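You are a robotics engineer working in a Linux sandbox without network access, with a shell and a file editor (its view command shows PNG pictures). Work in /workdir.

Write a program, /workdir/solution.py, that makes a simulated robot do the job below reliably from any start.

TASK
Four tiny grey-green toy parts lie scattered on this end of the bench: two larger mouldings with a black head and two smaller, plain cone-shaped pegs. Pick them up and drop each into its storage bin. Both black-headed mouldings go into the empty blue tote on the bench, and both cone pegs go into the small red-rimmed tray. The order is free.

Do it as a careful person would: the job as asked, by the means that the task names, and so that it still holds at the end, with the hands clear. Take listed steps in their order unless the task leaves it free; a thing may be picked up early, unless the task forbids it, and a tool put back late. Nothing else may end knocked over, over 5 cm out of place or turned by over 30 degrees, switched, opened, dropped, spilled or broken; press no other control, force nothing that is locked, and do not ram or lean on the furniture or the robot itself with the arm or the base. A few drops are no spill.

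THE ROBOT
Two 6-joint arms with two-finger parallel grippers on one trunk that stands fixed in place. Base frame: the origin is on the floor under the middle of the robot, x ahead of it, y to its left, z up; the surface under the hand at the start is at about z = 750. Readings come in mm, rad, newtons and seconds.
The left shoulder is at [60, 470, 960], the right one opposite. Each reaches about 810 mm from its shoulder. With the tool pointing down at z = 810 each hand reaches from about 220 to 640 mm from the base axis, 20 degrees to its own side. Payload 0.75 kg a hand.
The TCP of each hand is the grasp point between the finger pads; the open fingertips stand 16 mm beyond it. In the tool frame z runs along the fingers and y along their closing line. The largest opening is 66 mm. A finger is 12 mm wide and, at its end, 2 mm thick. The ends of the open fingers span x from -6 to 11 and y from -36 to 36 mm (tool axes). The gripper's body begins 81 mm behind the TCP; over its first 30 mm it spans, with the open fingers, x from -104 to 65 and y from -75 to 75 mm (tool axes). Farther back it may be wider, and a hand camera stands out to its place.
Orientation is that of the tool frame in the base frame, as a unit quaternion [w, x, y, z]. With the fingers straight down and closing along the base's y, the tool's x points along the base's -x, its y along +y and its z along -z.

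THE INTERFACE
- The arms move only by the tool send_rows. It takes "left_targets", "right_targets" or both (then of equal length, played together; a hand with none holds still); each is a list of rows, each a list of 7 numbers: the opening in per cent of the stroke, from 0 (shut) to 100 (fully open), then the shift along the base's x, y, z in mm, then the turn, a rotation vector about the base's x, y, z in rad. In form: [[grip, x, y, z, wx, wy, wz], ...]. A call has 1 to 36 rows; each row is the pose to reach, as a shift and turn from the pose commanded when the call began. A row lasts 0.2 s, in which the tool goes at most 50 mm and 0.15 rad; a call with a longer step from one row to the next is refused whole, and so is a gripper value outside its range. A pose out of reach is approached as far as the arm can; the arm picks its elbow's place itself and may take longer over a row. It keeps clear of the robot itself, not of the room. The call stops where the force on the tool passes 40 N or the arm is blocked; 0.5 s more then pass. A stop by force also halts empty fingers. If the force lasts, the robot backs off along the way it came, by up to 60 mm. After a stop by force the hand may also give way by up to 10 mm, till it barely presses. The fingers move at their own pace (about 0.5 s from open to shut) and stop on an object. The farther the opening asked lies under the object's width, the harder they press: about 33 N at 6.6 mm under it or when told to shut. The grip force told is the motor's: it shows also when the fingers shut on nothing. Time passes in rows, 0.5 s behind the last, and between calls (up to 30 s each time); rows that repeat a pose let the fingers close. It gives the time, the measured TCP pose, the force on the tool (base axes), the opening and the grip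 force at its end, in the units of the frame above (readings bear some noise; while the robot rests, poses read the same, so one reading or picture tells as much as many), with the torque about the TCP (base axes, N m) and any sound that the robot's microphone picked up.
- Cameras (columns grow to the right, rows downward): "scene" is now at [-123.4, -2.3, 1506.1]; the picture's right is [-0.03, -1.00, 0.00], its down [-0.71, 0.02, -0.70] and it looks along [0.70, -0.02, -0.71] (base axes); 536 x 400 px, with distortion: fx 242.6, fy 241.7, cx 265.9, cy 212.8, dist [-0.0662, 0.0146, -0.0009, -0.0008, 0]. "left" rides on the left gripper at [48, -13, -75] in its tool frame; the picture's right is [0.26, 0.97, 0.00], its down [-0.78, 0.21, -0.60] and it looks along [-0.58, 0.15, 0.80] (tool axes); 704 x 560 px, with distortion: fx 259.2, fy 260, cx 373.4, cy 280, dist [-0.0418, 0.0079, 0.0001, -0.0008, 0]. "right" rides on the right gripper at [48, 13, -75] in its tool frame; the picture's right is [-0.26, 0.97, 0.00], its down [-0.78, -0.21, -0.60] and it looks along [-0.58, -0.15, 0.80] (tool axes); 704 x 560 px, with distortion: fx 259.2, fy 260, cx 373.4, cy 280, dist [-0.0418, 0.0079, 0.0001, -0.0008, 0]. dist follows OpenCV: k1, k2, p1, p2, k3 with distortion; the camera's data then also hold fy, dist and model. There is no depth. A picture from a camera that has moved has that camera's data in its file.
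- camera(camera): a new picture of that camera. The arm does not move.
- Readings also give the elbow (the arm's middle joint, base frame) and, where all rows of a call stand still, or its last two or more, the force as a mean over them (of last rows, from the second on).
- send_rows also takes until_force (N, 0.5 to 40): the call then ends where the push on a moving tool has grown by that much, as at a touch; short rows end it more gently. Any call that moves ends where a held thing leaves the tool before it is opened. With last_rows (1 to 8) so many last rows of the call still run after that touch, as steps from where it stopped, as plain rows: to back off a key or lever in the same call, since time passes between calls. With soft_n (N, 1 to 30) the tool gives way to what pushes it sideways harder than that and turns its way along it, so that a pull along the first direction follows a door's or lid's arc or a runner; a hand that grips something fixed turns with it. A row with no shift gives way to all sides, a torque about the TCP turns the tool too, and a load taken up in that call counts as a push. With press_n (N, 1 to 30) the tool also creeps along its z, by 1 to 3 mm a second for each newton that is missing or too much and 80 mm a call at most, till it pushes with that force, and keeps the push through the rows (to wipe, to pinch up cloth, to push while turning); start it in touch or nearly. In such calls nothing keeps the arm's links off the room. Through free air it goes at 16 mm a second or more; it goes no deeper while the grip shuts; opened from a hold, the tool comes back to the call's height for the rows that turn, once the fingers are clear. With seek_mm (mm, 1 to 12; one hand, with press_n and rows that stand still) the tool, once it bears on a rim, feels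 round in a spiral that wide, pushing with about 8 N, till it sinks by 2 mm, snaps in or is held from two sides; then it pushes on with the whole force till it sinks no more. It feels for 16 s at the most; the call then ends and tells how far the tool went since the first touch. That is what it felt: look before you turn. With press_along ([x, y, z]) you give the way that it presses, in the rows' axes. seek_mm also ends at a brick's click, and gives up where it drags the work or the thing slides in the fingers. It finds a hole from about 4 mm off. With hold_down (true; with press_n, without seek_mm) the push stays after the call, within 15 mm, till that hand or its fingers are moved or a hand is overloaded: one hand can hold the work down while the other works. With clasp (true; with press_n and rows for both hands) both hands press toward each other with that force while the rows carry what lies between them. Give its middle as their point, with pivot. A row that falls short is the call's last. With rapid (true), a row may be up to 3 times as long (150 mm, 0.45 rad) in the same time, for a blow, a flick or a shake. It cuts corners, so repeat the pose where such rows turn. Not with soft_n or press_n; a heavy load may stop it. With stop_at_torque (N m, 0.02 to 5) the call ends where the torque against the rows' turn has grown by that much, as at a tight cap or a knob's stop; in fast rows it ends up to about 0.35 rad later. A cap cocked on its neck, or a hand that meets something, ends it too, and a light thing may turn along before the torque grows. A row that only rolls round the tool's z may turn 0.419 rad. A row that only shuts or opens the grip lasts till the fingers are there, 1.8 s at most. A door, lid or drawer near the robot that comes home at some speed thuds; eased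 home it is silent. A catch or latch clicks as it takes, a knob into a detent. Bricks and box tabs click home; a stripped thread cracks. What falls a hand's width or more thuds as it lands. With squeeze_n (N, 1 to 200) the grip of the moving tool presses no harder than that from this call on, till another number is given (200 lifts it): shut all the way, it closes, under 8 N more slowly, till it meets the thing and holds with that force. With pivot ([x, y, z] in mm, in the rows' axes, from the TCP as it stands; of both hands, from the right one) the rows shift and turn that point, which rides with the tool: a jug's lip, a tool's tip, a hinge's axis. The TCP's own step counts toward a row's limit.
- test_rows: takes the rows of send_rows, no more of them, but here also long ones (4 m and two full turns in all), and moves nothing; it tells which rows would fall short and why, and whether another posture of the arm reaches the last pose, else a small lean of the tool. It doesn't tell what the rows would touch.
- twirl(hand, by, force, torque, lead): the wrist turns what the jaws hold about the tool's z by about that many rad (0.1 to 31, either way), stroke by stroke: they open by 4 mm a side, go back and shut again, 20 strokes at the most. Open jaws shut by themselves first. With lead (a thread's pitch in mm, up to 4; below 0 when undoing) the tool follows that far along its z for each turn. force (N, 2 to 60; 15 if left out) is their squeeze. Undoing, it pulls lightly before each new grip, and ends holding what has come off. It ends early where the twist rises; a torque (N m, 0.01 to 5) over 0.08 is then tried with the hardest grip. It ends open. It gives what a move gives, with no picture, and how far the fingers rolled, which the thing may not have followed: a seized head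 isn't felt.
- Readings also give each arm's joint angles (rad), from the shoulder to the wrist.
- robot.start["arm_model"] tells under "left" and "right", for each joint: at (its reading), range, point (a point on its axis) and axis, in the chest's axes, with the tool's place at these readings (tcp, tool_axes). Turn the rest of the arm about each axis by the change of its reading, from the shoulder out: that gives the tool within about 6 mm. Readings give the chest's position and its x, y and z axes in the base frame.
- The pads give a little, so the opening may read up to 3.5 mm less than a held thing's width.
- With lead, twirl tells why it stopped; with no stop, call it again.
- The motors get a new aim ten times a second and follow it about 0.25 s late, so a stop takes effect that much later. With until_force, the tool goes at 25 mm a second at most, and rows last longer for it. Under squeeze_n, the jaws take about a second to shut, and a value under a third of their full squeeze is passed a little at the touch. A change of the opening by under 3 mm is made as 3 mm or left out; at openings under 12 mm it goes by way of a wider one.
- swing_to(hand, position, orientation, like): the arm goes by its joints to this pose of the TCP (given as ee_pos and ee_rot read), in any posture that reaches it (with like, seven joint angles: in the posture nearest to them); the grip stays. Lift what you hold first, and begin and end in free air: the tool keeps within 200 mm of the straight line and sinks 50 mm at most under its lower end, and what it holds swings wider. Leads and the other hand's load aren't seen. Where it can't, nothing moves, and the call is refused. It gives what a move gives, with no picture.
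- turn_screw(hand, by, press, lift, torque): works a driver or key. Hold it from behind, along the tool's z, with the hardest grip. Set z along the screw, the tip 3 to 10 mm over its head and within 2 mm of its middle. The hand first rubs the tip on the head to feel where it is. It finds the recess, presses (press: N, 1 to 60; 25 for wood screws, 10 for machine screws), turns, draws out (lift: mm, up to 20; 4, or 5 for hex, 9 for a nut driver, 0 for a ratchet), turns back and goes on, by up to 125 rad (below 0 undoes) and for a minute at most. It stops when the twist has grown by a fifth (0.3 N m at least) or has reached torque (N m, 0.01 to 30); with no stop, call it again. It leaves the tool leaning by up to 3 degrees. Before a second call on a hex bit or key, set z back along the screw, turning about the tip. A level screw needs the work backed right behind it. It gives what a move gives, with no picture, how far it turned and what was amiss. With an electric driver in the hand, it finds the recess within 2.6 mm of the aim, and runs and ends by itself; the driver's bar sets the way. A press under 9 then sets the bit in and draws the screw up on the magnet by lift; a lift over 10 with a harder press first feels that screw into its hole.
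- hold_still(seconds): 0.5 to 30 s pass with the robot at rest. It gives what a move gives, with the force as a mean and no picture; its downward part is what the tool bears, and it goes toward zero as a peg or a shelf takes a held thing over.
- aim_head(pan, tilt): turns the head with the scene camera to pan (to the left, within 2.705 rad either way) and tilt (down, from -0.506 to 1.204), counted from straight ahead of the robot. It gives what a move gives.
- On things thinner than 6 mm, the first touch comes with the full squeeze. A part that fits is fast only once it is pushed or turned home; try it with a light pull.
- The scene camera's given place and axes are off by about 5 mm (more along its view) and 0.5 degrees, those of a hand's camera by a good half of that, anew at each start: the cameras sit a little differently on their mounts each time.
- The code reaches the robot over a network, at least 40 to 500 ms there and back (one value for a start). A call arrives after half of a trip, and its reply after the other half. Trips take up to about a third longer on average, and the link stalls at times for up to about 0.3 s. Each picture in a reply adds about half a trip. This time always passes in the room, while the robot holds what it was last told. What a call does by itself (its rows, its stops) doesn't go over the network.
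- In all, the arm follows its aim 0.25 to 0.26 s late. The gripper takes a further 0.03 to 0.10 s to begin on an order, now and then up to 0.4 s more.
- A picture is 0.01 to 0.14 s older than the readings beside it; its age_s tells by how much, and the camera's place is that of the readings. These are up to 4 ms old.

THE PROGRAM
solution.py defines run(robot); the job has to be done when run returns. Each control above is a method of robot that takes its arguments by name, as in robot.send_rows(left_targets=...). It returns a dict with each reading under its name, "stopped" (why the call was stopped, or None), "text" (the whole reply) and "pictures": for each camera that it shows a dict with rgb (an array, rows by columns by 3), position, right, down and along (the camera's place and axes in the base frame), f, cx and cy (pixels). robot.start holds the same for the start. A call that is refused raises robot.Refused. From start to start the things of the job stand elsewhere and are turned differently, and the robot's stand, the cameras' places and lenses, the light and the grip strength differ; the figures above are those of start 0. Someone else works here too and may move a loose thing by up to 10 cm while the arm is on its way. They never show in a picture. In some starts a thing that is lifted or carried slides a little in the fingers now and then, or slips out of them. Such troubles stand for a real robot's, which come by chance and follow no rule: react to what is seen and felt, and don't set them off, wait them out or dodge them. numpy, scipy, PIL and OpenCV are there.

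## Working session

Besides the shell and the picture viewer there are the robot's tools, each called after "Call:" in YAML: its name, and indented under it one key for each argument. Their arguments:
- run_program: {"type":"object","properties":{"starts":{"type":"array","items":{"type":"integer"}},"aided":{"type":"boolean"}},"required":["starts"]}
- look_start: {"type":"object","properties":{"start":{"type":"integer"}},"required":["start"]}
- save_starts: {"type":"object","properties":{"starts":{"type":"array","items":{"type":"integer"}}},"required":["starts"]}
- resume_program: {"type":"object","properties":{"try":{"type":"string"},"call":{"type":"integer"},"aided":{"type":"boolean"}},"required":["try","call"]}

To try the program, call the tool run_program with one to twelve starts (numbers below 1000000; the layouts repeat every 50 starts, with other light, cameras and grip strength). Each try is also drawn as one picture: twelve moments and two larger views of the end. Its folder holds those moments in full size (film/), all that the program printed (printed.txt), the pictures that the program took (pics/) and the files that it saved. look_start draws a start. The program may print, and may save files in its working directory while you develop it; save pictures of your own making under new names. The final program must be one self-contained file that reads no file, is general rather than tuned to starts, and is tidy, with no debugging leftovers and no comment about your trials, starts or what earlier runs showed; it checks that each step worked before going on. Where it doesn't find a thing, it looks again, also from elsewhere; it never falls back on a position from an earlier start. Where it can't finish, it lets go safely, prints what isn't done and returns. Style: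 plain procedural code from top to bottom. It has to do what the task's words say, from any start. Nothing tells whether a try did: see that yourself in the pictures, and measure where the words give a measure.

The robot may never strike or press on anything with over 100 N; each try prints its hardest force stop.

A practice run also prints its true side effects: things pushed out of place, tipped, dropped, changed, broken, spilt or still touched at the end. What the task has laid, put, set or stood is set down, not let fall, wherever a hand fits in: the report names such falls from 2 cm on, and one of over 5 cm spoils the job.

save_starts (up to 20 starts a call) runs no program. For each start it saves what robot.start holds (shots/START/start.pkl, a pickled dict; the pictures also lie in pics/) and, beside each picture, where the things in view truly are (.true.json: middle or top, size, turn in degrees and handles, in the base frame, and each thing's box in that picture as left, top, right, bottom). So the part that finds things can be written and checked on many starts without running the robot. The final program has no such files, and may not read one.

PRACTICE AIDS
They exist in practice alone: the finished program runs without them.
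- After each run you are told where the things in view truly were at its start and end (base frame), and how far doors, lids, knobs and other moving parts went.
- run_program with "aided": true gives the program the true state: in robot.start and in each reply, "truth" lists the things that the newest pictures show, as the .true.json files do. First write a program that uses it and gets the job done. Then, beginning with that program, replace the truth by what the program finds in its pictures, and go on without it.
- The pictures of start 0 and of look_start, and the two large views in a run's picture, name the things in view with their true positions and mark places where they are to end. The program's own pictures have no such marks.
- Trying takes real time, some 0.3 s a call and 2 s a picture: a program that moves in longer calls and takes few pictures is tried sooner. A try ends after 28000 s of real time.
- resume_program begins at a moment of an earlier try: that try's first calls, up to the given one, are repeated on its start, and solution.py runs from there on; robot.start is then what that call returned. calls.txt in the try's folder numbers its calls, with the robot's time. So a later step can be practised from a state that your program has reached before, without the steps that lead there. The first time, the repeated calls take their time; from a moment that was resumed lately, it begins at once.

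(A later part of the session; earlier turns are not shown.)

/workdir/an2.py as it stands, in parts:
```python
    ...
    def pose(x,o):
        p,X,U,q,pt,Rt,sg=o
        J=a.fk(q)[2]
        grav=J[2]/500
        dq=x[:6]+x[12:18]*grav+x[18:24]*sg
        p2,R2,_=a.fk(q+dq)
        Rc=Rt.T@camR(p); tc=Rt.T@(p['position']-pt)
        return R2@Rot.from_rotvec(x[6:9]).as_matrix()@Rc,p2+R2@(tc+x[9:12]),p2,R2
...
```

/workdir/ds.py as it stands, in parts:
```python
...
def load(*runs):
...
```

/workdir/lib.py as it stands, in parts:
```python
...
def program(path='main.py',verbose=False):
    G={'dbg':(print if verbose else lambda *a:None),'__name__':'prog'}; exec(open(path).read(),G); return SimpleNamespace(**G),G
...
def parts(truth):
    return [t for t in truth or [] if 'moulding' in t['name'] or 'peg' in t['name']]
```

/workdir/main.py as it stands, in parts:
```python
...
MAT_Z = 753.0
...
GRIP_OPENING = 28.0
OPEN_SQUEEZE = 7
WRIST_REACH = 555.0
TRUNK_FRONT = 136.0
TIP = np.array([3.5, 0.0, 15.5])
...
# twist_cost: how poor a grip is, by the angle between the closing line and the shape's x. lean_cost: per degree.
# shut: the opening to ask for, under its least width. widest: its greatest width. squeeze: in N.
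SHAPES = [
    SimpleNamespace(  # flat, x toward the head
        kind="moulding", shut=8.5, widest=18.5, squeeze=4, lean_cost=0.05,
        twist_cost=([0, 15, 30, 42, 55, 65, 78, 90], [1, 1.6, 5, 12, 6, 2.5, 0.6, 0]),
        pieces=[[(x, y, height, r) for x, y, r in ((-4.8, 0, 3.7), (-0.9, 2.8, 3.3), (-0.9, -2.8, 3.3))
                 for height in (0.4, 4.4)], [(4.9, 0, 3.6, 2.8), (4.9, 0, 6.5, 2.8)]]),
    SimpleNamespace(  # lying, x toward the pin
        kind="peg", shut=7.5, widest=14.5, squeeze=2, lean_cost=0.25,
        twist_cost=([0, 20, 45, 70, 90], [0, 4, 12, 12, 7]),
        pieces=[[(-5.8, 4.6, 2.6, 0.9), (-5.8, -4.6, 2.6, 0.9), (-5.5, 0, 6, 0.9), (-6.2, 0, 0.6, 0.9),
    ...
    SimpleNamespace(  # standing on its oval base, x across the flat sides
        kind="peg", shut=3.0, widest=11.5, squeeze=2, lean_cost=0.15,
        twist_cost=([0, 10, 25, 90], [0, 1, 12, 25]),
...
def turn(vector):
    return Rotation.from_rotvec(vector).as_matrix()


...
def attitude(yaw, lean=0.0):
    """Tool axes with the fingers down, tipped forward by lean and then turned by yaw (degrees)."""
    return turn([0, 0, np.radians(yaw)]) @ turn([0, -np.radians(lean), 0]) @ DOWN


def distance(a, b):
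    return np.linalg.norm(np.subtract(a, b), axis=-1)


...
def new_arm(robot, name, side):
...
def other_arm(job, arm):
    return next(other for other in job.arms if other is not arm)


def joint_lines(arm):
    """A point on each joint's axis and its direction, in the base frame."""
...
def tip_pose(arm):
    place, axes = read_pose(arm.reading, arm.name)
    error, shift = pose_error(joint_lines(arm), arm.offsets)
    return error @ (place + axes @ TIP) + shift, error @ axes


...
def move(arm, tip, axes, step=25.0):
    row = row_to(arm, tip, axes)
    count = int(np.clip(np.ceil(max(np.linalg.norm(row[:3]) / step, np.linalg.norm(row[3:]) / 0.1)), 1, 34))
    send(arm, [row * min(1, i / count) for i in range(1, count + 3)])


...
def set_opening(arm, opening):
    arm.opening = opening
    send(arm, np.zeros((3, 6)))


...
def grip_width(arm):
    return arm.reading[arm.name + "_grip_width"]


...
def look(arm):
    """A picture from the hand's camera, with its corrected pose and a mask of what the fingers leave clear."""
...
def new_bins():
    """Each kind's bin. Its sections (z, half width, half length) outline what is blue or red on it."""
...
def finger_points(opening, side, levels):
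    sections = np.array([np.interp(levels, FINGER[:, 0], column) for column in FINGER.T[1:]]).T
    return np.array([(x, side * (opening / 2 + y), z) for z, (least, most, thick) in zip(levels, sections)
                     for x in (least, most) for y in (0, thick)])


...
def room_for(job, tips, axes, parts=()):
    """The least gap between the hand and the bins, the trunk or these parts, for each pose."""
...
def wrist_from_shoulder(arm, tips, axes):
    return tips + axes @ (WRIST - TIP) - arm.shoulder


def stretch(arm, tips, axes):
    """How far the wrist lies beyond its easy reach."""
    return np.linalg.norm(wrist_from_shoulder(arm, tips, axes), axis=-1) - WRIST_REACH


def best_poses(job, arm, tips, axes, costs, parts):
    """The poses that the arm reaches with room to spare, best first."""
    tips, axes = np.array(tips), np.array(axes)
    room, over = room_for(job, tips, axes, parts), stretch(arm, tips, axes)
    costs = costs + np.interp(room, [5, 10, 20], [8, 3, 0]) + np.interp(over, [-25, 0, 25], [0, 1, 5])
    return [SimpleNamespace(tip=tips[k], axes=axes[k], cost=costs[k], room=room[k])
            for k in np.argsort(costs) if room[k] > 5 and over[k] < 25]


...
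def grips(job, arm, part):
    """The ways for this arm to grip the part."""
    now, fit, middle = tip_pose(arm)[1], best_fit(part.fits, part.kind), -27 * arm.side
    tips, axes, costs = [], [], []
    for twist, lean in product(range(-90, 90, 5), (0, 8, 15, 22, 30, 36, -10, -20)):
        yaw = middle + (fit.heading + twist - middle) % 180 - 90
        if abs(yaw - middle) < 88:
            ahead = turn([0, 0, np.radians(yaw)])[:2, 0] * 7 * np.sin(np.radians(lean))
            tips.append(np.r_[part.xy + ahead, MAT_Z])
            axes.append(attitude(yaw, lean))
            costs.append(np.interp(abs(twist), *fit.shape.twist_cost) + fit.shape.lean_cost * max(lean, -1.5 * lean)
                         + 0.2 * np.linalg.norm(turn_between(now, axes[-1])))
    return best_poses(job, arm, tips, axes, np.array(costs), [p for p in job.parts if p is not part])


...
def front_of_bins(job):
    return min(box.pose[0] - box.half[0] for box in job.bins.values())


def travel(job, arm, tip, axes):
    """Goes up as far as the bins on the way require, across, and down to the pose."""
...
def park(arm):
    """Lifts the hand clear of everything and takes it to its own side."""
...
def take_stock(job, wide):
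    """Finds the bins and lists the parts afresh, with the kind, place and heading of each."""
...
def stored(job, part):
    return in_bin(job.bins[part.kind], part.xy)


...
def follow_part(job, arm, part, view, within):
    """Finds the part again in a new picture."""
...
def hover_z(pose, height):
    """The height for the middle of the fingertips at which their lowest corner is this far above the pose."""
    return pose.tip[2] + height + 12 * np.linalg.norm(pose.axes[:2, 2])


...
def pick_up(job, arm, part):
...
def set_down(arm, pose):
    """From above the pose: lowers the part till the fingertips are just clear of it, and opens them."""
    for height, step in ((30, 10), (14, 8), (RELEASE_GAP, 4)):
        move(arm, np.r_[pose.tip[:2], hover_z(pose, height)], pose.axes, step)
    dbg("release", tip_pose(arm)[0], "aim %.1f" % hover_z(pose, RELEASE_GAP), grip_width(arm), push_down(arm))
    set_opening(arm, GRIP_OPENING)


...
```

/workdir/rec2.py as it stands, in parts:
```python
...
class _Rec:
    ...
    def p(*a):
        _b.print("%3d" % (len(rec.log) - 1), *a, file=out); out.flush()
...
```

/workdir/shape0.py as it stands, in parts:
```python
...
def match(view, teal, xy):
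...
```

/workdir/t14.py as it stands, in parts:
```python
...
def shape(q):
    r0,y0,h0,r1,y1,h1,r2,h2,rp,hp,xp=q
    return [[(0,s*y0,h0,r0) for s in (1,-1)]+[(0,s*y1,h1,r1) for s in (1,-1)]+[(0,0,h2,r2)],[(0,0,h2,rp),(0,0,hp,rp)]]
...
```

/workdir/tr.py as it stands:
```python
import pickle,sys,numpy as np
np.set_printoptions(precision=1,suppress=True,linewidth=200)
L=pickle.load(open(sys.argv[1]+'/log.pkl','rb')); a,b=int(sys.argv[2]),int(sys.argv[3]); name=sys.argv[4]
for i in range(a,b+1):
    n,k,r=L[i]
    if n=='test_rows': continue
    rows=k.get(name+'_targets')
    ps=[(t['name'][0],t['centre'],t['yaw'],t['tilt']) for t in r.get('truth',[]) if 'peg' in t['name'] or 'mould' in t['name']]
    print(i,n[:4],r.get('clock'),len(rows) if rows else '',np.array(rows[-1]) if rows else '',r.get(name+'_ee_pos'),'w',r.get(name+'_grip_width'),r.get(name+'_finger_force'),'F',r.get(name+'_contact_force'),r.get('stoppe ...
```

```bash
cd /workdir && python3 - <<'EOF'
import pickle,numpy as np
np.set_printoptions(precision=1,suppress=True,linewidth=220)
L=pickle.load(open('runs/014_start4/log.pkl','rb'))
def show(a,b):
    for i in range(a,b):
        n,k,r=L[i]
        if n=='test_rows': continue
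        rows=k.get('left_targets')
        print(i,n[:4],len(rows) if rows else '',np.array(rows[-1][:4]) if rows else '',r.get('left_ee_pos'),r.get('left_grip_width'),r.get('left_finger_force'),[(t['centre'],t['yaw'],t['tilt']) for t in r.get('truth',[]) if 'peg' in t['name']],r.get('sound',''))
    print()
show(282,288); show(311,315); show(406,411); show(545,556); show(729,734); show(874,879); show(904,912)
EOF
grep -v "blob\|joints\|   step\|   bin" runs/014_start4/trace.txt | sed -n '/^72[0-9]/,/^79[0-9]/p' | head -30
```

```text
282 send 10 [11.4  1.3  1.5 45. ] [388.2, 279.7, 804.7] 13.3 3.7 [([373.0, 180.0, 755.0], -90.0, 82), ([389.0, 281.0, 793.0], 85.0, 110)] 
283 send 18 [  11.4  -12.5 -115.7   46.6] [382.3, 164.5, 862.7] 13.3 3.8 [([373.0, 180.0, 755.0], -90.0, 82), ([381.0, 163.0, 850.0], 174.0, 105)] 
284 send 7 [ 11.4 -32.9 100.9 -55.7] [345.6, 264.1, 800.1] 7.4 0.0 [([373.0, 180.0, 755.0], -90.0, 82), ([355.0, 213.0, 755.0], 76.0, 82)] 
285 send 3 [42.4  0.   0.   0. ] [346.0, 263.8, 800.2] 27.7 0.1 [([373.0, 180.0, 755.0], -90.0, 82), ([355.0, 213.0, 755.0], 76.0, 82)] 
286 send 9 [ 42.4  53.8 -35.6 145.8] [400.6, 228.1, 934.4] 27.7 0.1 [([373.0, 180.0, 755.0], -90.0, 82), ([355.0, 213.0, 755.0], 76.0, 82)] 
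287 send 3 [42.4 -7.6 -6.3 12.7] [396.1, 221.3, 946.7] 27.7 0.0 [([373.0, 180.0, 755.0], -90.0, 82), ([355.0, 213.0, 755.0], 76.0, 82)] 

311 send 3 [11.4  0.   0.   0. ] [355.5, 216.1, 770.9] 7.8 1.9 [([356.0, 214.0, 757.0], 80.0, 75)] 
312 send 10 [11.4  1.7  1.3 45. ] [351.7, 219.0, 791.4] 7.0 0.0 [([349.0, 217.0, 755.0], -146.0, 82)] 
313 send 3 [42.4  0.   0.   0. ] [352.4, 220.1, 791.3] 28.1 0.1 [([349.0, 217.0, 755.0], -146.0, 82)] 
314 send 4 [42.4  0.5  0.4 13.8] [348.2, 223.0, 795.5] 28.1 0.1 [([349.0, 217.0, 755.0], -146.0, 82)] 

406 send 10 [11.4  1.5  1.2 45. ] [343.4, 271.8, 805.5] 8.6 13.3 [([373.0, 180.0, 755.0], -90.0, 82), ([340.0, 267.0, 791.0], -56.0, 78)] 
407 send 15 [  11.4   34.  -106.9   42.4] [383.7, 165.5, 858.1] 8.6 12.9 [([373.0, 180.0, 755.0], -90.0, 82), ([380.0, 166.0, 842.0], -127.0, 78)] 
408 send 7 [ 11.4 -34.1 103.1 -51.3] [354.0, 243.8, 810.0] 7.0 0.1 [([373.0, 180.0, 755.0], -90.0, 82), ([-211.0, -53.0, 2.0], 145.0, 84)] 
409 send 3 [42.4  0.   0.   0. ] [354.5, 244.9, 809.5] 28.1 0.1 [([373.0, 180.0, 755.0], -90.0, 82), ([-232.0, -92.0, 2.0], 180.0, 82)] 
410 send 8 [ 42.4  44.9 -16.1 135.4] [398.0, 227.0, 930.0] 28.1 0.0 [([373.0, 180.0, 755.0], -90.0, 82), ([-232.0, -92.0, 2.0], 180.0, 82)] 

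545 send 8 [ 11.4 -30.  114.3 -51.6] [342.1, 278.1, 802.5] 7.4 1.9 [([341.0, 264.0, 789.0], -141.0, 39)] 
546 send 3 [11.4  6.7  3.9  2.2] [347.8, 281.4, 804.8] 7.4 2.1 [([347.0, 266.0, 791.0], -141.0, 38)] 
547 send 5 [ 11.4   1.2   0.8 -16.1] [350.7, 281.5, 795.9] 7.4 2.0 [([350.0, 266.0, 782.0], -141.0, 37)] 
548 send 6 [ 11.4  -1.1   1.  -14.8] [348.5, 282.7, 781.5] 7.4 2.0 [([347.0, 267.0, 767.0], -141.0, 38)] 
549 send 3 [42.4  0.   0.   0. ] [348.4, 283.3, 780.7] 28.5 0.0 [([392.0, 310.0, 755.0], -82.0, 82)] 
550 send 5 [42.4 -0.1 -0.4 28. ] [348.2, 284.4, 800.4] 28.5 0.0 [([392.0, 310.0, 755.0], -82.0, 82)] 
551 send 16 [42.4  9.9 -0.9 63.1] [356.3, 282.1, 870.0] 28.5 0.1 [([392.0, 310.0, 755.0], -82.0, 82)] 
552 send 3 [ 42.4  -7.2 -11.8  -6. ] [350.6, 269.4, 866.2] 28.5 0.0 [([392.0, 310.0, 755.0], -82.0, 82)] 
553 came   None None None [([392.0, 310.0, 755.0], -82.0, 82)] 
554 send 3 [42.4  0.   0.   0. ] [350.6, 269.4, 866.1] 28.5 0.1 [([392.0, 310.0, 755.0], -82.0, 82)] 
555 send 13 [ 42.4  46.3 -43.6  80.1] [396.8, 228.4, 941.7] 28.5 0.0 [([392.0, 310.0, 755.0], -82.0, 82)] 

729 send 3 [11.4  0.   0.   0. ] [408.8, 254.3, 770.3] 8.2 0.1 [([407.0, 251.0, 756.0], 39.0, 77)] 
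730 send 3 [42.4  0.   0.   0. ] [410.7, 257.8, 770.5] 27.7 0.1 [([407.0, 251.0, 756.0], 39.0, 77)] 
731 send 5 [42.4  1.1  1.2 33.8] [404.5, 259.8, 791.7] 28.1 0.0 [([407.0, 251.0, 756.0], 39.0, 77)] 
732 send 4 [42.4  6.2 -2.1 12.7] [410.7, 256.1, 804.3] 28.1 0.0 [([407.0, 251.0, 756.0], 39.0, 77)] 
733 send 5 [42.4  0.5 -0.1 60.1] [413.1, 255.0, 863.8] 28.1 0.0 [([407.0, 251.0, 756.0], 39.0, 77)] 

874 send 10 [11.4  1.3  1.2 45. ] [336.4, 272.5, 806.1] 13.3 3.8 [([336.0, 272.0, 793.0], 144.0, 104)] 
875 send 8 [  11.4   40.9 -107.    42.3] [383.7, 165.1, 857.4] 13.3 3.5 [([384.0, 162.0, 844.0], 176.0, 104)] 
876 send 7 [ 11.4 -24.5  88.6 -50.2] [356.6, 252.8, 799.4] 8.2 0.0 [([377.0, 310.0, 755.0], 164.0, 82)] 
877 send 3 [42.4  0.   0.   0. ] [356.1, 252.2, 799.5] 28.1 0.0 [([377.0, 310.0, 755.0], 164.0, 82)] 
878 send 3 [42.4  0.2  0.2  5.2] [354.2, 253.2, 799.7] 28.1 0.1 [([377.0, 310.0, 755.0], 164.0, 82)] 

904 send 10 [11.4  1.2  1.4 45. ] [370.8, 312.6, 806.3] 9.8 4.1 [([372.0, 316.0, 794.0], 167.0, 77)] 
905 send 22 [  11.4    7.3 -147.5   45. ] [385.3, 165.9, 860.8] 9.8 3.9 [([383.0, 163.0, 847.0], -83.0, 73)] 
906 send 8 [ 11.4 -46.7 107.1 -53.5] [335.1, 270.6, 802.8] 8.2 0.1 [([-233.0, 606.0, 2.0], 39.0, 80)] 
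907 send 3 [42.4  0.   0.   0. ] [335.6, 270.3, 802.7] 28.5 0.1 [([-261.0, 641.0, 2.0], 62.0, 82)] 
908 send 9 [ 42.4  64.5 -41.2 142.9] [399.8, 229.0, 937.8] 28.5 0.1 [([-261.0, 641.0, 2.0], 62.0, 82)] 
909 send 3 [42.4 -6.7 -6.9  9.1] [394.8, 222.8, 941.6] 28.5 0.1 [([-261.0, 641.0, 2.0], 62.0, 82)] 
910 came   None None None [] 
911 send 9 [ 100.  -116.6  112.3   34.9] [281.4, 330.5, 990.4] 65.9 0.1 [] 

727    touch [ -0.8  -0.7 754.1] 0.91
728 between True -0.3 1.2 z 754.1
729 shut 8.2 1.01
734 grip [413.3 260.7 753. ] [-45.   0.   0.] cost 0.1 room 41
736 grip [413.5 260.6 753. ] [-40.   0.   0.] cost 0.0 room 41
752    touch [ -0.6   0.  753.9] 1.23
753 between True 3.2 0.2 z 753.9
758 grip [412.7 261.4 753. ] [-45.   0.   0.] cost 0.2 room 41
760 grip [413.  261.1 753. ] [-40.   0.   0.] cost 0.0 room 41
778    touch [ -1.2  -0.  754. ] -0.5
779 between True 3.1 0.5 z 754.0
784 grip [412.9 261.  753. ] [-45.   0.   0.] cost 0.2 room 41
786 grip [413.2 260.6 753. ] [-40.   0.   0.] cost 0.0 room 41
805    touch [ -0.9   0.1 753.9] 1.32
806 between True 2.7 0.7 z 753.9
807 shut 9.4 3.8
808 lifted 9.4
810 carried 9.4
813 release [356.5 271.3 758.9] aim 759.0 9.4 6.13
814 TRIAL 17 1.4 0
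818 grip [365.3 276.8 753. ] [-80.   0.   0.] cost 0.4 room 74
821 grip [365.3 276.5 753. ] [-80.   0.   0.] cost 0.0 room 74
837    touch [ -0.8  -0.1 753.9] 1.02
838 between True 0.3 1.0 z 753.9
839 shut 13.3 0.4
840 lifted 13.3
842 carried 12.1
845 release [349.  280.2 758.4] aim 759.0 12.1 4.25
846 TRIAL 18 1 0
850 grip [344.5 273.5 753. ] [-40.   0.   0.] cost 0.1 room 74
```

```bash
cd /workdir && python3 - <<'EOF'
import pickle,numpy as np
from scipy.spatial.transform import Rotation
np.set_printoptions(precision=2,suppress=True,linewidth=220)
L=pickle.load(open('runs/014_start17/log.pkl','rb'))
print(L[0][2]['arm_model']['left']['range'])
def show(a,b):
    for i in range(a,b):
        n,k,r=L[i]
        if n!='send_rows': continue
        rows=k.get('left_targets'); w,x,y,z=r['left_ee_rot']
        print(i,len(rows),np.array(rows[-1][1:]),r.get('left_ee_pos'),(Rotation.from_quat([x,y,z,w])*Rotation.from_matrix(np.diag([-1.,1,-1]))).as_euler('ZYX',degrees=True).round(),r['left_joint angles'])
    print()
show(202,218); show(720,736)
EOF
```

```text
[[-3.05433, 3.05433], [-1.81514, 1.22173], [0.0, 0.0], [0.03491, 3.10669], [-3.05433, 3.05433], [-1.8326, 2.19911], [-3.05433, 3.05433]]
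202 10 [ 1.06  1.07 44.97 -0.   -0.   -0.  ] [332.0, 301.8, 805.6] [-104.   -1.   -3.] [0.534, 0.264, 0.0, 2.176, 0.045, 0.75, -1.316]
203 16 [-19.43 -81.92  42.7   -0.67  -0.27   1.19] [322.8, 232.2, 845.9] [-45. -33.   3.] [0.749, 0.038, 0.0, 2.484, -0.51, 0.049, 0.471]
204 7 [-30.32  89.94 -38.64  -0.11  -0.06   0.17] [320.7, 234.9, 844.4] [-45. -33.   3.] [0.749, 0.035, 0.0, 2.498, -0.66, 0.042, 0.625]
205 12 [-27.76  87.49 -39.34  -0.11  -0.06   0.16] [319.1, 236.7, 843.7] [-45. -33.   3.] [0.747, 0.031, 0.0, 2.506, -0.768, 0.033, 0.73]
206 16 [-25.93  85.77 -54.56  -0.11  -0.06   0.17] [319.0, 237.8, 844.0] [-46. -33.   3.] [0.744, 0.03, 0.0, 2.51, -0.822, 0.03, 0.778]
207 30 [-25.69  84.69 -62.82  -0.11  -0.05   0.17] [318.3, 240.4, 842.3] [-45. -33.   3.] [0.737, 0.03, 0.0, 2.519, -0.843, 0.026, 0.801]
208 3 [0. 0. 0. 0. 0. 0.] [318.0, 240.7, 842.1] [-45. -33.   2.] [0.735, 0.03, 0.0, 2.52, -0.876, 0.019, 0.834]
209 14 [-18.21  74.44  21.77   0.55   0.23  -0.92] [317.9, 241.4, 842.0] [-45. -33.   3.] [0.733, 0.028, 0.0, 2.522, -0.89, 0.019, 0.841]
210 13 [-18.07  73.74  21.88   0.55   0.24  -0.92] [317.1, 241.7, 841.5] [-45. -33.   3.] [0.733, 0.028, 0.0, 2.525, -0.894, 0.016, 0.843]
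211 13 [-17.22  73.47  22.39   0.55   0.23  -0.91] [316.8, 242.5, 841.6] [-46. -33.   3.] [0.73, 0.026, 0.0, 2.527, -0.909, 0.012, 0.845]
212 13 [-16.85  72.67  22.31   0.55   0.24  -0.9 ] [316.7, 242.6, 841.6] [-46. -33.   3.] [0.73, 0.026, 0.0, 2.529, -0.909, 0.012, 0.845]
213 3 [0. 0. 0. 0. 0. 0.] [316.8, 243.0, 841.6] [-46. -33.   3.] [0.73, 0.026, 0.0, 2.529, -0.899, 0.014, 0.833]
214 12 [ 28.94  40.4  104.05   0.18   0.58   0.8 ] [344.7, 281.3, 951.7] [ 1. -1.  0.] [0.592, 0.003, 0.0, 1.937, -0.012, 1.196, 0.621]
215 3 [-7.71 -8.29 -4.71 -0.04  0.05 -0.04] [338.4, 272.4, 948.3] [-0.  2. -2.] [0.588, 0.016, 0.0, 1.936, 0.054, 1.199, 0.56]
217 6 [-60.59  61.48  28.59  -0.     0.    -0.  ] [279.5, 332.1, 971.6] [-1.  3. -2.] [0.517, -0.26, 0.0, 2.15, 0.059, 1.283, 0.483]

720 13 [ 25.05 -97.59  35.8   -0.3   -0.7   -0.73] [319.8, 219.6, 854.3] [-41. -41.  -4.] [0.745, 0.03, 0.0, 2.543, -0.281, -0.148, 0.302]
721 7 [-26.34 105.62 -49.25   0.05  -0.     0.02] [293.6, 322.8, 806.7] [-42. -39.  -1.] [0.407, 0.089, 0.0, 2.826, -0.487, -0.476, 0.185]
722 3 [ 6.02  5.37 -4.07  0.01 -0.01  0.01] [296.0, 330.9, 801.4] [-42. -39.  -0.] [0.374, 0.113, 0.0, 2.826, -0.483, -0.489, 0.154]
723 4 [  3.71  -2.51 -14.87   0.    -0.01  -0.  ] [299.8, 328.4, 785.2] [-42. -39.   1.] [0.386, 0.23, 0.0, 2.813, -0.374, -0.595, 0.035]
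724 4 [ 0.01  0.67 -6.94  0.    0.    0.  ] [298.3, 329.1, 778.4] [-42. -39.   0.] [0.379, 0.274, 0.0, 2.813, -0.372, -0.634, 0.021]
725 3 [0. 0. 0. 0. 0. 0.] [298.6, 329.7, 777.9] [-42. -39.   1.] [0.379, 0.274, 0.0, 2.812, -0.365, -0.628, 0.017]
726 5 [ 0.12 -0.55 26.55 -0.   -0.   -0.  ] [298.3, 330.1, 798.6] [-42. -38.   0.] [0.38, 0.126, 0.0, 2.812, -0.473, -0.475, 0.141]
727 13 [10.64 -7.32 62.48  0.21  0.65  0.83] [298.6, 330.6, 813.6] [-27. -28.  -3.] [0.508, -0.019, 0.0, 2.714, -0.688, -0.045, 0.719]
728 10 [ 7.85 -9.66 47.8   0.14  0.49  0.59] [299.7, 330.1, 814.6] [-27. -27.  -2.] [0.513, -0.019, 0.0, 2.705, -0.723, -0.031, 0.764]
729 10 [ 6.67 -9.24 46.84  0.13  0.48  0.58] [300.0, 329.9, 815.0] [-27. -27.  -2.] [0.513, -0.021, 0.0, 2.705, -0.731, -0.031, 0.771]
730 10 [ 6.38 -9.04 46.44  0.13  0.48  0.58] [299.0, 329.9, 814.2] [-26. -27.  -2.] [0.522, -0.021, 0.0, 2.704, -0.738, -0.017, 0.799]
731 3 [0. 0. 0. 0. 0. 0.] [299.4, 329.7, 814.5] [-26. -27.  -2.] [0.522, -0.021, 0.0, 2.702, -0.738, -0.017, 0.799]
732 9 [ 47.79 -44.63 128.24   0.15   0.47   0.49] [299.7, 329.4, 814.7] [-26. -27.  -2.] [0.522, -0.021, 0.0, 2.702, -0.756, -0.017, 0.813]
733 9 [ 47.51 -44.32 128.07   0.15   0.47   0.49] [299.9, 329.3, 814.9] [-26. -27.  -2.] [0.522, -0.021, 0.0, 2.702, -0.756, -0.017, 0.813]
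734 9 [ 47.31 -44.22 127.87   0.15   0.47   0.49] [300.1, 329.2, 815.0] [-26. -27.  -2.] [0.522, -0.021, 0.0, 2.7, -0.757, -0.017, 0.815]
735 9 [ 47.1  -44.14 127.78   0.15   0.47   0.49] [300.1, 329.0, 815.6] [-26. -27.  -2.] [0.522, -0.021, 0.0, 2.7, -0.757, -0.017, 0.815]
```

```bash
cd /workdir && python3 tr.py runs/014_start17 168 176 left | cut -c1-330; grep -v "joints\|   step" runs/014_start17/trace.txt | sed -n '/^16[89]/,/^18[0-9]/p' | head -20; python3 tr.py runs/014_start17 629 636 left | cut -c1-330;  grep -v "joints\|   step" runs/014_start17/trace.txt | sed -n '/^63[0-9]/,/^64[0-9]/p' | head; python3 - <<'EOF'
import pickle,numpy as np,re
np.set_printoptions(precision=1,suppress=True,linewidth=220)
for run in ('runs/014_start17','runs/014_start4'):
    L=pickle.load(open(run+'/log.pkl','rb')); tr=open(run+'/trace.txt').read().split('\n')
    for l in tr:
        m=re.match(r'\s*(\d+) release',l)
        if not m: continue
        i=int(m.group(1)); p=np.array(L[i][2]['left_ee_pos'])
        def peg(r):
            ps=[t for t in r['truth'] if 'peg' in t['name']]; return min(ps,key=lambda t:np.linalg.norm(t['centre']-p)) if ps else None
        a,b=peg(L[i][2]),peg(L[i+2][2])
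        if a and b: print(run[-2:],l[:70],'| zc',a['centre'][2],'tilt',a['tilt'],b['tilt'],'moved %.0f'%np.linalg.norm(np.subtract(a['centre'],b['centre'])[:2]))
EOF
```

```text
168 came None   None w None None F None None  [('c', [291.0, 317.0, 755.0], -17.0, 82)]
169 send 256.8 3 [11.4  0.   0.   0.   0.   0.   0. ] [293.8, 320.8, 769.6] w 25.6 0.6 F [5.0, -3.1, 2.9] None  [('c', [291.0, 317.0, 755.0], -17.0, 82)]
170 send 258.0 3 [11.4  0.   0.   1.5  0.   0.   0. ] [293.7, 320.8, 769.7] w 25.6 0.3 F [2.1, -3.1, 0.1] None  [('c', [291.0, 317.0, 755.0], -17.0, 82)]
171 send 259.4 3 [11.4  0.   0.   1.5  0.   0.   0. ] [291.5, 322.6, 769.6] w 9.4 0.0 F [3.5, -3.1, 0.9] None  [('c', [294.0, 319.0, 760.0], 36.0, 180)]
172 send 261.2 3 [42.4  0.   0.   0.   0.   0.   0. ] [290.9, 323.7, 769.6] w 27.7 0.1 F [-0.6, 2.6, 2.4] None  [('c', [338.0, 299.0, 760.0], -105.0, 180)]
173 send 262.8 5 [42.4  0.8  0.7 35.3 -0.  -0.  -0. ] [286.7, 326.1, 797.9] w 27.7 0.0 F [-1.5, -1.2, -11.1] None  [('c', [338.0, 299.0, 760.0], -105.0, 180)]
174 send 264.4 5 [42.4  8.5 -6.  66.7 -0.  -0.  -0. ] [297.3, 319.9, 864.5] w 27.7 0.0 F [0.8, -1.0, -10.9] None  [('c', [338.0, 299.0, 760.0], -105.0, 180)]
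175 came None   None w None None F None None  [('b', [323.0, 93.0, 757.0], 58.0, 0), ('b', [379.0, -1.0, 757.0], -9.0, 0), ('c', [323.0, 230.0, 755.0], -90.0, 82), ('c', [338.0, 299.0, 760.0], -105.0, 180)]
176 send 266.1 3 [42.4  0.   0.   0.   0.   0.   0. ] [297.8, 319.7, 865.0] w 27.7 0.1 F [2.2, -0.7, -9.6] None  [('b', [323.0, 93.0, 757.0], 58.0, 0), ('b', [379.0, -1.0, 757.0], -9.0, 0), ('c', [323.0, 230.0, 755.0], -90.0, 82), ('c', [338.0, 299.0, 760.0], -105.0, 180)]
168    blob [294.6 324.6] d 106 m 0.79 230 p 0.98 255 s 0.89 0
168 between True -0.7 -1.4 z 753.3
169 shut 25.6 3.31
170 eased 25.6 0.44
171 eased 9.4 -2.13
175    blob [329.1 104.4] d 302 m 0.98 55 p 0.91 125 s 0.81 100
175    blob [328.1 239.2] d 220 m 0.86 30 p 0.99 5 s 0.88 125
175 FAIL it is no longer where it was
179    blob [330.1 104.1] d 319 m 0.98 55 p 0.91 55 s 0.85 115
179    blob [386.3  12.5] d 383 m 0.97 350 p 0.86 130 s 0.80 95
179    blob [329.2 239.8] d 274 m 0.90 5 p 0.99 0 s 0.92 95
179    blob [343.1 309. ] d 278 m 0.75 255 p 0.88 260 s 0.98 170
179 TRIAL 4 1.4 90
181    blob [329.9 237.7] d 220 m 0.88 25 p 0.99 0 s 0.92 80
629 send 910.9 15 [  4.5 -19.7  80.2 -52.   -0.1  -0.1   0.1] [313.1, 242.3, 838.1] w 5.0 3.4 F [8.5, -10.1, -4.1] None  [('b', [323.0, 93.0, 757.0], 58.0, 0), ('b', [379.0, -1.0, 757.0], -9.0, 0), ('c', [310.0, 235.0, 829.0], -47.0, 146)]
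630 send 917.0 28 [  4.5 -20.4  78.3 -60.   -0.1  -0.1   0.1] [295.7, 318.5, 788.4] w 5.0 3.4 F [5.0, -3.8, 8.7] None  [('b', [323.0, 93.0, 757.0], 58.0, 0), ('b', [379.0, -1.0, 757.0], -9.0, 0), ('c', [285.0, 307.0, 777.0], -41.0, 139)]
631 send 918.4 3 [42.4  0.   0.   0.   0.   0.   0. ] [295.3, 318.7, 788.3] w 28.1 0.0 F [3.4, -1.9, 6.2] None  [('b', [323.0, 93.0, 757.0], 58.0, 0), ('b', [379.0, -1.0, 757.0], -9.0, 0), ('c', [343.0, 292.0, 756.0], -101.0, 78)]
632 send 919.9 4 [42.4 -0.3  0.  19.7  0.  -0.   0. ] [291.9, 320.6, 801.6] w 28.1 0.0 F [7.4, -0.7, -16.3] None  [('b', [323.0, 93.0, 757.0], 58.0, 0), ('b', [379.0, -1.0, 757.0], -9.0, 0), ('c', [343.0, 292.0, 756.0], -101.0, 78)]
633 send 923.0 11 [42.4 18.  -2.6 63.3  0.6  0.3 -0.5] [308.4, 319.4, 869.0] w 28.1 0.0 F [-9.4, 7.3, 0.7] None  [('b', [323.0, 93.0, 757.0], 58.0, 0), ('b', [379.0, -1.0, 757.0], -9.0, 0), ('c', [343.0, 292.0, 756.0], -101.0, 78)]
634 send 924.2 3 [ 42.4 -10.4 -11.   -6.2  -0.    0.1  -0. ] [298.4, 309.1, 862.6] w 28.1 0.0 F [-10.1, 6.3, 0.5] None  [('b', [323.0, 93.0, 757.0], 58.0, 0), ('b', [379.0, -1.0, 757.0], -9.0, 0), ('c', [343.0, 292.0, 756.0], -101.0, 78)]
635 came None   None w None None F None None  [('b', [323.0, 93.0, 757.0], 58.0, 0), ('b', [379.0, -1.0, 757.0], -9.0, 0), ('c', [343.0, 292.0, 756.0], -101.0, 78)]
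636 send 925.6 3 [42.4  0.   0.   0.   0.   0.   0. ] [298.7, 308.8, 862.8] w 28.1 0.0 F [-7.4, 6.1, 1.4] None  [('b', [323.0, 93.0, 757.0], 58.0, 0), ('b', [379.0, -1.0, 757.0], -9.0, 0), ('c', [343.0, 292.0, 756.0], -101.0, 78)]
630 release [295.2 309.4 773.4] aim 766.7 5.0 8.83
631 TRIAL 16 1 90
635 FAIL it is no longer where it was
638    blob [331.2 100.4] d 319 m 0.98 60 p 0.89 60 s 0.83 110
638    blob [387.5   5.7] d 386 m 0.97 345 p 0.84 135 s 0.80 95
638    blob [349.5 300. ] d 273 m 0.83 350 p 0.96 355 s 0.96 100
638 TRIAL 17 1.4 0
640    blob [351.2 299.8] d 198 m 0.81 355 p 0.96 355 s 0.91 95
17  50 release [307.7 319.6 757.2] aim 759.0 13.1 6.14 | zc 762.0 tilt 97 82 moved 9
17 108 release [305.3 327.2 759.2] aim 759.0 9.5 6.74 | zc 762.0 tilt 79 82 moved 13
17 142 release [298.7 331.8 758.8] aim 759.0 13.1 6.29 | zc 764.0 tilt 109 82 moved 7
17 207 release [321.7 235.3 827.1] aim 766.7 5.0 -4.3 | zc 835.0 tilt 147 82 moved 10
17 271 release [304.  321.8 758.1] aim 759.0 8.8 5.92 | zc 764.0 tilt 81 82 moved 1
17 300 release [294.9 333.1 757.6] aim 759.0 13.3 6.58 | zc 763.0 tilt 108 82 moved 9
17 333 release [303.3 308.4 759.4] aim 759.0 13.3 6.72 | zc 762.0 tilt 78 82 moved 14
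17 367 release [304.2 325.8 758.3] aim 759.0 9.2 6.63 | zc 762.0 tilt 83 82 moved 10
17 398 release [312.5 325.4 759.2] aim 759.0 13.1 6.54 | zc 763.0 tilt 94 82 moved 7
17 480 release [304.5 326.3 759.3] aim 759.0 10.1 6.72 | zc 761.0 tilt 81 82 moved 9
17 512 release [297.7 329.7 758. ] aim 759.0 11.0 5.23 | zc 759.0 tilt 82 82 moved 4
17 544 release [287.6 321.6 759.3] aim 759.0 13.3 6.65 | zc 764.0 tilt 107 82 moved 10
17 573 release [306.4 326.1 759.7] aim 759.0 9.0 5.86 | zc 761.0 tilt 82 82 moved 0
17 630 release [295.2 309.4 773.4] aim 766.7 5.0 8.83 | zc 777.0 tilt 139 78 moved 60
17 667 release [298.9 315.5 757.2] aim 759.0 13.3 6.24 | zc 758.0 tilt 79 78 moved 1
17 724 release [301.1 317.1 767. ] aim 766.7 5.0 10.52 | zc 771.0 tilt 140 82 moved 18
t4  52 release [350.  258.6 757.8] aim 759.0 13.3 4.95 | zc 762.0 tilt 97 82 moved 9
t4 111 release [367.5 274.6 759.5] aim 759.0 9.4 5.99 | zc 762.0 tilt 76 82 moved 10
t4 143 release [356.6 260.3 757.5] aim 759.0 12.9 5.45 | zc 764.0 tilt 121 82 moved 8
t4 178 release [351.1 272.2 757.3] aim 759.0 13.3 3.64 | zc 761.0 tilt 106 82 moved 8
t4 231 release [362.3 270.7 764.6] aim 766.7 7.4 7.92 | zc 768.0 tilt 117 82 moved 48
t4 346 release [360.8 267.4 759.6] aim 759.0 13.7 5.46 | zc 762.0 tilt 108 82 moved 9
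t4 378 release [352.2 272.1 757.6] aim 759.0 13.3 5.02 | zc 759.0 tilt 81 82 moved 0
t4 491 release [360.  264.3 764.7] aim 766.7 5.1 5.6 | zc 770.0 tilt 140 82 moved 6
t4 548 release [354.4 274.8 766.8] aim 766.7 7.4 6.82 | zc 767.0 tilt 38 82 moved 62
t4 586 release [364.1 268.7 758.1] aim 759.0 12.9 4.97 | zc 760.0 tilt 88 82 moved 9
t4 672 release [353.4 267.6 765. ] aim 766.7 7.0 6.34 | zc 767.0 tilt 37 180 moved 65
t4 703 release [365.  281.1 767.1] aim 766.7 5.1 8.54 | zc 775.0 tilt 146 82 moved 55
t4 813 release [356.5 271.3 758.9] aim 759.0 9.4 6.13 | zc 761.0 tilt 84 82 moved 8
t4 845 release [349.  280.2 758.4] aim 759.0 12.1 4.25 | zc 768.0 tilt 108 82 moved 7
```

```bash
cd /workdir && python3 - <<'EOF'
import pickle,numpy as np,glob
from lib import *
M,G=program()
np.set_printoptions(precision=2,suppress=True,linewidth=220)
D=[]
for run in sorted(glob.glob('runs/01[134]*')):
    L=pickle.load(open(run+'/log.pkl','rb'))
    s=L[0][2]
    for name,side in (('left',1),('right',-1)):
        arm=M.new_arm(SimpleNamespace(start=s),name,side); J=[]
        for n,k,r in L:
            if n=='send_rows' and name+'_targets' in k:
                arm.reading=r; tip,axes=M.tip_pose(arm); w=M.wrist_from_shoulder(arm,tip,axes); ln=M.joint_lines(arm)
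                J.append((r[name+'_joint angles'][5],*tip))
                f=ln[3,1]*np.sign(ln[3,1]@w)
                D.append((np.linalg.norm(w),np.degrees(np.arcsin(w[2]/np.linalg.norm(w))-np.arcsin(f[2]))))
        if J: print(run,name,np.array(min(J)))
print({k:np.array(v) for k,v in s['arm_model']['left'].items()})
D=np.array(D)
for lo in range(200,620,20):
    m=(D[:,0]>=lo)&(D[:,0]<lo+20)
    if m.any(): print(lo+10,m.sum(),np.percentile(D[m,1],[0,50,100]),'acos',np.degrees(np.arccos((lo+10)/620)))
EOF
```

```text
runs/011_start0 left [  0.52 420.99 122.08 753.08]
runs/011_start0 right [   0.74  385.83 -110.58  756.02]
runs/011_start23 left [  0.64 357.66 304.91 753.65]
runs/011_start23 right [  0.83 438.77 -84.1  755.22]
runs/011_start5 left [  0.52 256.28 255.29 754.13]
runs/011_start5 right [  0.86 331.09 -24.78 759.03]
runs/013_start0 left [  0.48 424.68 112.13 753.91]
runs/013_start0 right [  0.7  571.06 -79.69 759.63]
runs/013_start17 left [  0.54 307.49 308.34 753.85]
runs/013_start17 right [  0.46 323.61 102.27 757.25]
runs/013_start23 left [  0.62 360.72 302.78 755.76]
runs/013_start23 right [  0.26 443.2  -83.33 759.29]
runs/013_start4 left [  0.69 355.94 255.6  755.01]
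runs/013_start4 right [   0.69  626.98 -126.78  757.08]
runs/014_start17 left [ -0.63 303.61 324.41 764.18]
runs/014_start17 right [   1.26  283.84 -347.74  961.61]
runs/014_start4 left [  0.37 357.1  286.35 794.29]
runs/014_start4 right [   1.29  278.95 -339.82  964.34]
{'at': array([0.7 , 0.12, 0.  , 1.48, 0.  , 1.56, 0.7 ]), 'range': array([[-3.05,  3.05],
       [-1.82,  1.22],
       [ 0.  ,  0.  ],
       [ 0.03,  3.11],
       [-3.05,  3.05],
       [-1.83,  2.2 ],
       [-3.05,  3.05]]), 'point': array([[ 60. , 470. , -48. ],
       [ 60. , 470. ,   0. ],
       [ 60. , 470. ,   0. ],
       [132.1, 408.8, 290.9],
       [284.5, 279.4, 286. ],
       [360.7, 214.7, 283.6],
       [359.4, 215.4, 178.8]]), 'axis': array([[ 0.  ,  0.  , -1.  ],
       [ 0.65,  0.76,  0.  ],
       [ 0.  ,  0.  ,  0.  ],
       [ 0.65,  0.76,  0.  ],
       [-0.76,  0.65,  0.02],
       [ 0.65,  0.76, -0.  ],
       [ 0.01, -0.01,  1.  ]]), 'slides': array([False, False, False, False, False, False, False]), 'tcp': array([358.3, 215.9,  83.9]), 'tool_axes': array([[-1.  ,  0.  ,  0.01],
       [ 0.  ,  1.  ,  0.01],
       [-0.01,  0.01, -1.  ]])}
230 19 [67.96 68.24 69.34] acos 68.22468718472064
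250 15 [66.7  67.2  67.92] acos 66.22000526858791
270 148 [63.56 64.18 65.76] acos 64.18391266603842
290 237 [61.34 62.46 63.62] acos 62.11217976227247
310 110 [58.98 60.81 61.35] acos 59.99999999999999
330 161 [56.72 57.23 58.88] acos 57.841849512825675
350 287 [54.34 55.33 56.77] acos 55.63130280880096
370 341 [51.88 53.33 54.35] acos 53.36078605570351
390 203 [49.36 50.03 51.91] acos 51.02123967399596
410 150 [46.69 47.55 49.42] acos 48.60164547982011
430 201 [43.94 45.31 46.75] acos 46.08834499900812
450 214 [41.1  42.98 44.03] acos 43.464023498338115
470 45 [38.33 39.31 41.1 ] acos 40.706134267907174
490 118 [34.91 35.86 37.66] acos 37.78433262062194
510 160 [31.21 32.85 34.79] acos 34.65603311822905
530 334 [27.19 29.44 31.3 ] acos 31.258079308695887
550 249 [22.66 25.39 27.29] acos 27.489334157313834
570 58 [17.2  20.51 22.87] acos 23.168054735765587
590 8 [10.92 14.01 16.67] acos 17.89655112925416
```

```bash
cd /workdir && python3 - <<'EOF'
s=open('main.py').read()
def rep(a,b,n=1):
    global s
    assert s.count(a)==n,(a,s.count(a))
    s=s.replace(a,b)
rep('WRIST_REACH = 555.0\n','ARM_LENGTH = 606.0\nWRIST_REACH = 555.0\n')
rep('''# shut: the opening to ask for, under its least width. widest: its greatest width. squeeze: in N.''',
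    '''# dip: by how many degrees its x points down. shut: the opening to ask for, under its least width.
# widest: its greatest width. squeeze: in N.''')
rep('kind="moulding", shut=8.5,','kind="moulding", dip=0, shut=8.5,')
rep('kind="peg", shut=7.5,','kind="peg", dip=9, shut=7.5,')
rep('kind="peg", shut=3.0,','kind="peg", dip=0, shut=3.0,')
rep('twist_cost=([0, 20, 45, 70, 90], [0, 4, 12, 12, 7])','twist_cost=([0, 10, 25, 45, 90], [0, 2, 10, 25, 25])')
rep('''def best_poses(job''','''def wrist_bend(arm, tips, axes):
    """By how many degrees the hand points down more steeply than the forearm; a straight wrist cannot steer."""
    wrist = wrist_from_shoulder(arm, tips, axes)
    span, level = np.linalg.norm(wrist, axis=-1), np.linalg.norm(wrist[:, :2], axis=-1)
    forearm = np.arccos(np.minimum(span / ARM_LENGTH, 1)) - np.arctan2(wrist[:, 2], level)
    return np.degrees(np.arctan2(-axes[:, 2, 2], (axes[:, :2, 2] * wrist[:, :2]).sum(1) / level) - forearm)


def best_poses(job''')
rep('''    room, over = room_for(job, tips, axes, parts), stretch(arm, tips, axes)
    costs = costs + np.interp(room, [5, 10, 20], [8, 3, 0]) + np.interp(over, [-25, 0, 25], [0, 1, 5])
''','''    room, over, bend = room_for(job, tips, axes, parts), stretch(arm, tips, axes), wrist_bend(arm, tips, axes)
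    costs = (costs + np.interp(room, [5, 10, 20], [8, 3, 0]) + np.interp(over, [-25, 0, 25], [0, 1, 5])
             + np.interp(bend, [5, 12, 22], [10, 3, 0]))
''')
rep('if room[k] > 5 and over[k] < 25]','if room[k] > 5 and over[k] < 25 and bend[k] > 5]')
rep('''    tips, axes, costs = [], [], []
    for twist, lean in''','''    dip = turn(turn([0, 0, np.radians(fit.heading)]) @ [0, np.radians(fit.shape.dip), 0])
    tips, axes, costs = [], [], []
    for twist, lean in''')
rep('axes.append(attitude(yaw, lean))','axes.append(dip @ attitude(yaw, lean))')
rep('''    return pose.tip[2] + height + 12 * np.linalg.norm(pose.axes[:2, 2])''','''    corners = np.vstack([finger_points(GRIP_OPENING, side, TIP[2:]) for side in (-1, 1)]) - TIP
    return pose.tip[2] + height - (corners @ pose.axes[2]).min()''')
open('main.py','w').write(s)
EOF
cat > exp7.py <<'EOF'

N = 44; CONDS = [(2, 9), (2, 14), (2, 5), (2, 9)]
def run(robot):
    job = SimpleNamespace(robot=robot, arms=[new_arm(robot, "left", 1), new_arm(robot, "right", -1)], bins=new_bins(), parts=[])
    take_stock(job, False)
    rng = np.random.default_rng(int(job.parts[0].xy[0]))
    arm = job.arms[0]; park(other_arm(job, arm))
    part = sorted([p for p in job.parts if p.kind == "peg"], key=lambda p: -p.xy[1])[0]
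    globals()["follow_bins"] = lambda *a: None
    home = np.array([front_of_bins(job) - 110, part.xy[1] + 10])
    for n in range(N):
        sq, dip = CONDS[n % len(CONDS)]
        SHAPES[1].squeeze = SHAPES[2].squeeze = sq; SHAPES[1].dip = dip
        dbg("TRIAL", n, sq, dip)
        try:
            pick_up(job, arm, part)
            upright = grip_width(arm) < 7.5
            end = SimpleNamespace(tip=np.r_[home + rng.uniform(-12, 12, 2), MAT_Z], axes=attitude(rng.uniform(-70, 30), -25 * upright))
            move(arm, end.tip + [0, 0, 40], end.axes); dbg("carried", grip_width(arm))
            set_down(arm, end); part.xy = end.tip[:2]
        except (Setback, robot.Refused) as e:
            dbg("FAIL", e)
            set_opening(arm, GRIP_OPENING)
            travel(job, arm, np.r_[home + [40, -40], 930], attitude(0))
            if follow_part(job, arm, part, look(arm), 200) is None:
                take_stock(job, False); park(other_arm(job, arm))
                mine = [p for p in job.parts if p.kind == "peg" and not stored(job, p)]
                if not mine: return
                part = min(mine, key=lambda p: distance(p.xy, home))
EOF
cat main.py exp7.py rec2.py > solution.py; cat t12.py
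```

```text
# planning check on true layouts
from lib import *
import json,glob,time
M,G=program(); np.set_printoptions(precision=0,suppress=True)
from scipy.spatial.transform import Rotation
def eul(a): return Rotation.from_matrix(a@M.DOWN.T).as_euler('ZYX',degrees=True)[:2]
for st in (0,4,5,6,9,17,23):
    start=pickle.load(open('shots/%d/start.pkl'%st,'rb')); robot=SimpleNamespace(start=start)
    T=json.load(open(glob.glob('shots/%d/pics/*scene.true.json'%st)[0])); T=T if isinstance(T,list) else [v for v in T.values() if isinstance(v,list)][0]
    job=SimpleNamespace(robot=robot,arms=[M.new_arm(robot,'left',1),M.new_arm(robot,'right',-1)],bins=M.new_bins(),parts=[])
    for b in job.bins.values():
        t=[t for t in T if b.name in t['name']][0]; b.pose=np.r_[np.array(t['centre'][:2])+(8,8),0]
    out=[]
    for kind,arm in (('peg',job.arms[0]),('moulding',job.arms[1])):
        for i in range(2):
            p=SimpleNamespace(kind=kind,xy=np.zeros(2)); job.parts.append(p); t0=time.time()
            e=M.bin_releases(job,arm,p)
            if not e: out.append('NONE'); continue
            e=e[0]; p.xy=e.tip[:2]
            out.append('%s%s r%.0f s%.0f'%(e.tip-np.r_[job.bins[kind].pose[:2],758],eul(e.axes),e.room,M.stretch(arm,e.tip,e.axes)))
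    print(st,job.bins['moulding'].pose[:2],*out,'%.2f'%(time.time()-t0))
```

Call:
run_program:
  starts: [17,4]
  aided: true

```text
start 17: the program ran to its end; ended at 1217 s after 1004 calls; force stops 0; side effects: peg on the floor; peg on the floor; peg was dropped, not set down; peg was dropped, not set down; picture: runs/015_start17/film.png
truly, at the start (base frame, mm): black-headed moulding middle [323.0, 93.0, 757.0], turned 58.0 degrees; empty blue tote middle [526.0, -29.0, 786.0], turned -90.0 degrees; black-headed moulding middle [379.0, -1.0, 757.0], turned -9.0 degrees; cone peg middle [323.0, 230.0, 755.0], turned -90.0 degrees; small red tray middle [501.0, 262.0, 763.0], turned -90.0 degrees; cone peg middle [308.0, 304.0, 755.0], turned -20.0 degrees; red stop button of the right fume booth middle [458.0, 598.0, 985.0], slid to -0.0 (shut 0.0, open 4.0); green start button of the right fume booth middle [458.0, 604.0, 898.0], slid to -0.0 (shut 0.0, open 4.0); fan speed knob of the right fume booth middle [455.0, 598.0, 820.0], turned to 0.0 degrees (shut 0.0, open 120.0)
truly, at the end (base frame, mm): empty blue tote middle [526.0, -29.0, 786.0], turned -90.0 degrees; black-headed moulding middle [379.0, -1.0, 757.0], turned -9.0 degrees; small red tray middle [501.0, 262.0, 763.0], turned -90.0 degrees; green start button of the right fume booth middle [458.0, 604.0, 898.0], slid to -0.0 (shut 0.0, open 4.0); fan speed knob of the right fume booth middle [455.0, 598.0, 820.0], turned to 0.0 degrees (shut 0.0, open 120.0)
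truly, parts that move: red stop button of the right fume booth slides from 0 (shut) to 4 (open) mm: -0 at the start, -0 to -0 on the way, -0 at the end; green start button of the right fume booth slides from 0 (shut) to 4 (open) mm: -0 at the start, -0 to -0 on the way, -0 at the end; fan speed knob of the right fume booth turns from 0 (shut) to 120 (open) degrees: 0 at the start, 0 to 0 on the way, 0 at the end

start 4: the program ran to its end; ended at 1547 s after 1300 calls; force stops 0; side effects: peg on the floor; peg is still touched; picture: runs/015_start4/film.png
truly, at the start (base frame, mm): black-headed moulding middle [334.0, -71.0, 757.0], turned 146.0 degrees; empty blue tote middle [576.0, -79.0, 786.0], turned -90.0 degrees; black-headed moulding middle [445.0, -64.0, 757.0], turned -3.0 degrees; cone peg middle [373.0, 180.0, 755.0], turned -90.0 degrees; small red tray middle [551.0, 212.0, 763.0], turned -90.0 degrees; cone peg middle [358.0, 254.0, 755.0], turned -20.0 degrees; red stop button of the right fume booth middle [508.0, 548.0, 985.0], slid to -0.0 (shut 0.0, open 4.0); green start button of the right fume booth middle [508.0, 554.0, 898.0], slid to -0.0 (shut 0.0, open 4.0); fan speed knob of the right fume booth middle [505.0, 548.0, 820.0], turned to 0.0 degrees (shut 0.0, open 120.0)
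truly, at the end (base frame, mm): black-headed moulding middle [334.0, -71.0, 757.0], turned 146.0 degrees; empty blue tote middle [576.0, -79.0, 786.0], turned -90.0 degrees; cone peg middle [358.0, 266.0, 755.0], turned 14.0 degrees; small red tray middle [551.0, 212.0, 763.0], turned -90.0 degrees; fan speed knob of the right fume booth middle [505.0, 548.0, 820.0], turned to 0.0 degrees (shut 0.0, open 120.0); red stop button of the right fume booth middle [508.0, 548.0, 985.0], slid to -0.0 (shut 0.0, open 4.0)
truly, parts that move: red stop button of the right fume booth slides from 0 (shut) to 4 (open) mm: -0 at the start, -0 to -0 on the way, -0 at the end; green start button of the right fume booth slides from 0 (shut) to 4 (open) mm: -0 at the start, -0 to -0 on the way, -0 at the end; fan speed knob of the right fume booth turns from 0 (shut) to 120 (open) degrees: 0 at the start, 0 to 0 on the way, 0 at the end
Traceback (most recent call last):
  File "solution.py", line 992, in run
    _inner(rec)
    ~~~~~~^^^^^
  File "solution.py", line 944, in run
    pick_up(job, arm, part)
    ~~~~~~~^^^^^^^^^^^^^^^^
  File "solution.py", line 839, in pick_up
    move(arm, here + [0, 0, 45], now, 6)
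    ~~~~^^^^^^^^^^^^^^^^^^^^^^^^^^^^^^^^
  File "solution.py", line 159, in move
    send(arm, [row * min(1, i / count) for i in range(1, count + 3)])
    ~~~~^^^^^^^^^^^^^^^^^^^^^^^^^^^^^^^^^^^^^^^^^^^^^^^^^^^^^^^^^^^^^
  File "solution.py", line 151, in send
    arm.reading = arm.robot.send_rows(**targets(arm, rows), squeeze_n=squeeze)
                  ~~~~~~~~~~~~~~~~~~~^^^^^^^^^^^^^^^^^^^^^^^^^^^^^^^^^^^^^^^^^
  File "solution.py", line 971, in g
    if len(s.log) > 1300: raise RuntimeError('cap')
                          ^^^^^^^^^^^^^^^^^^^^^^^^^
RuntimeError: cap
```

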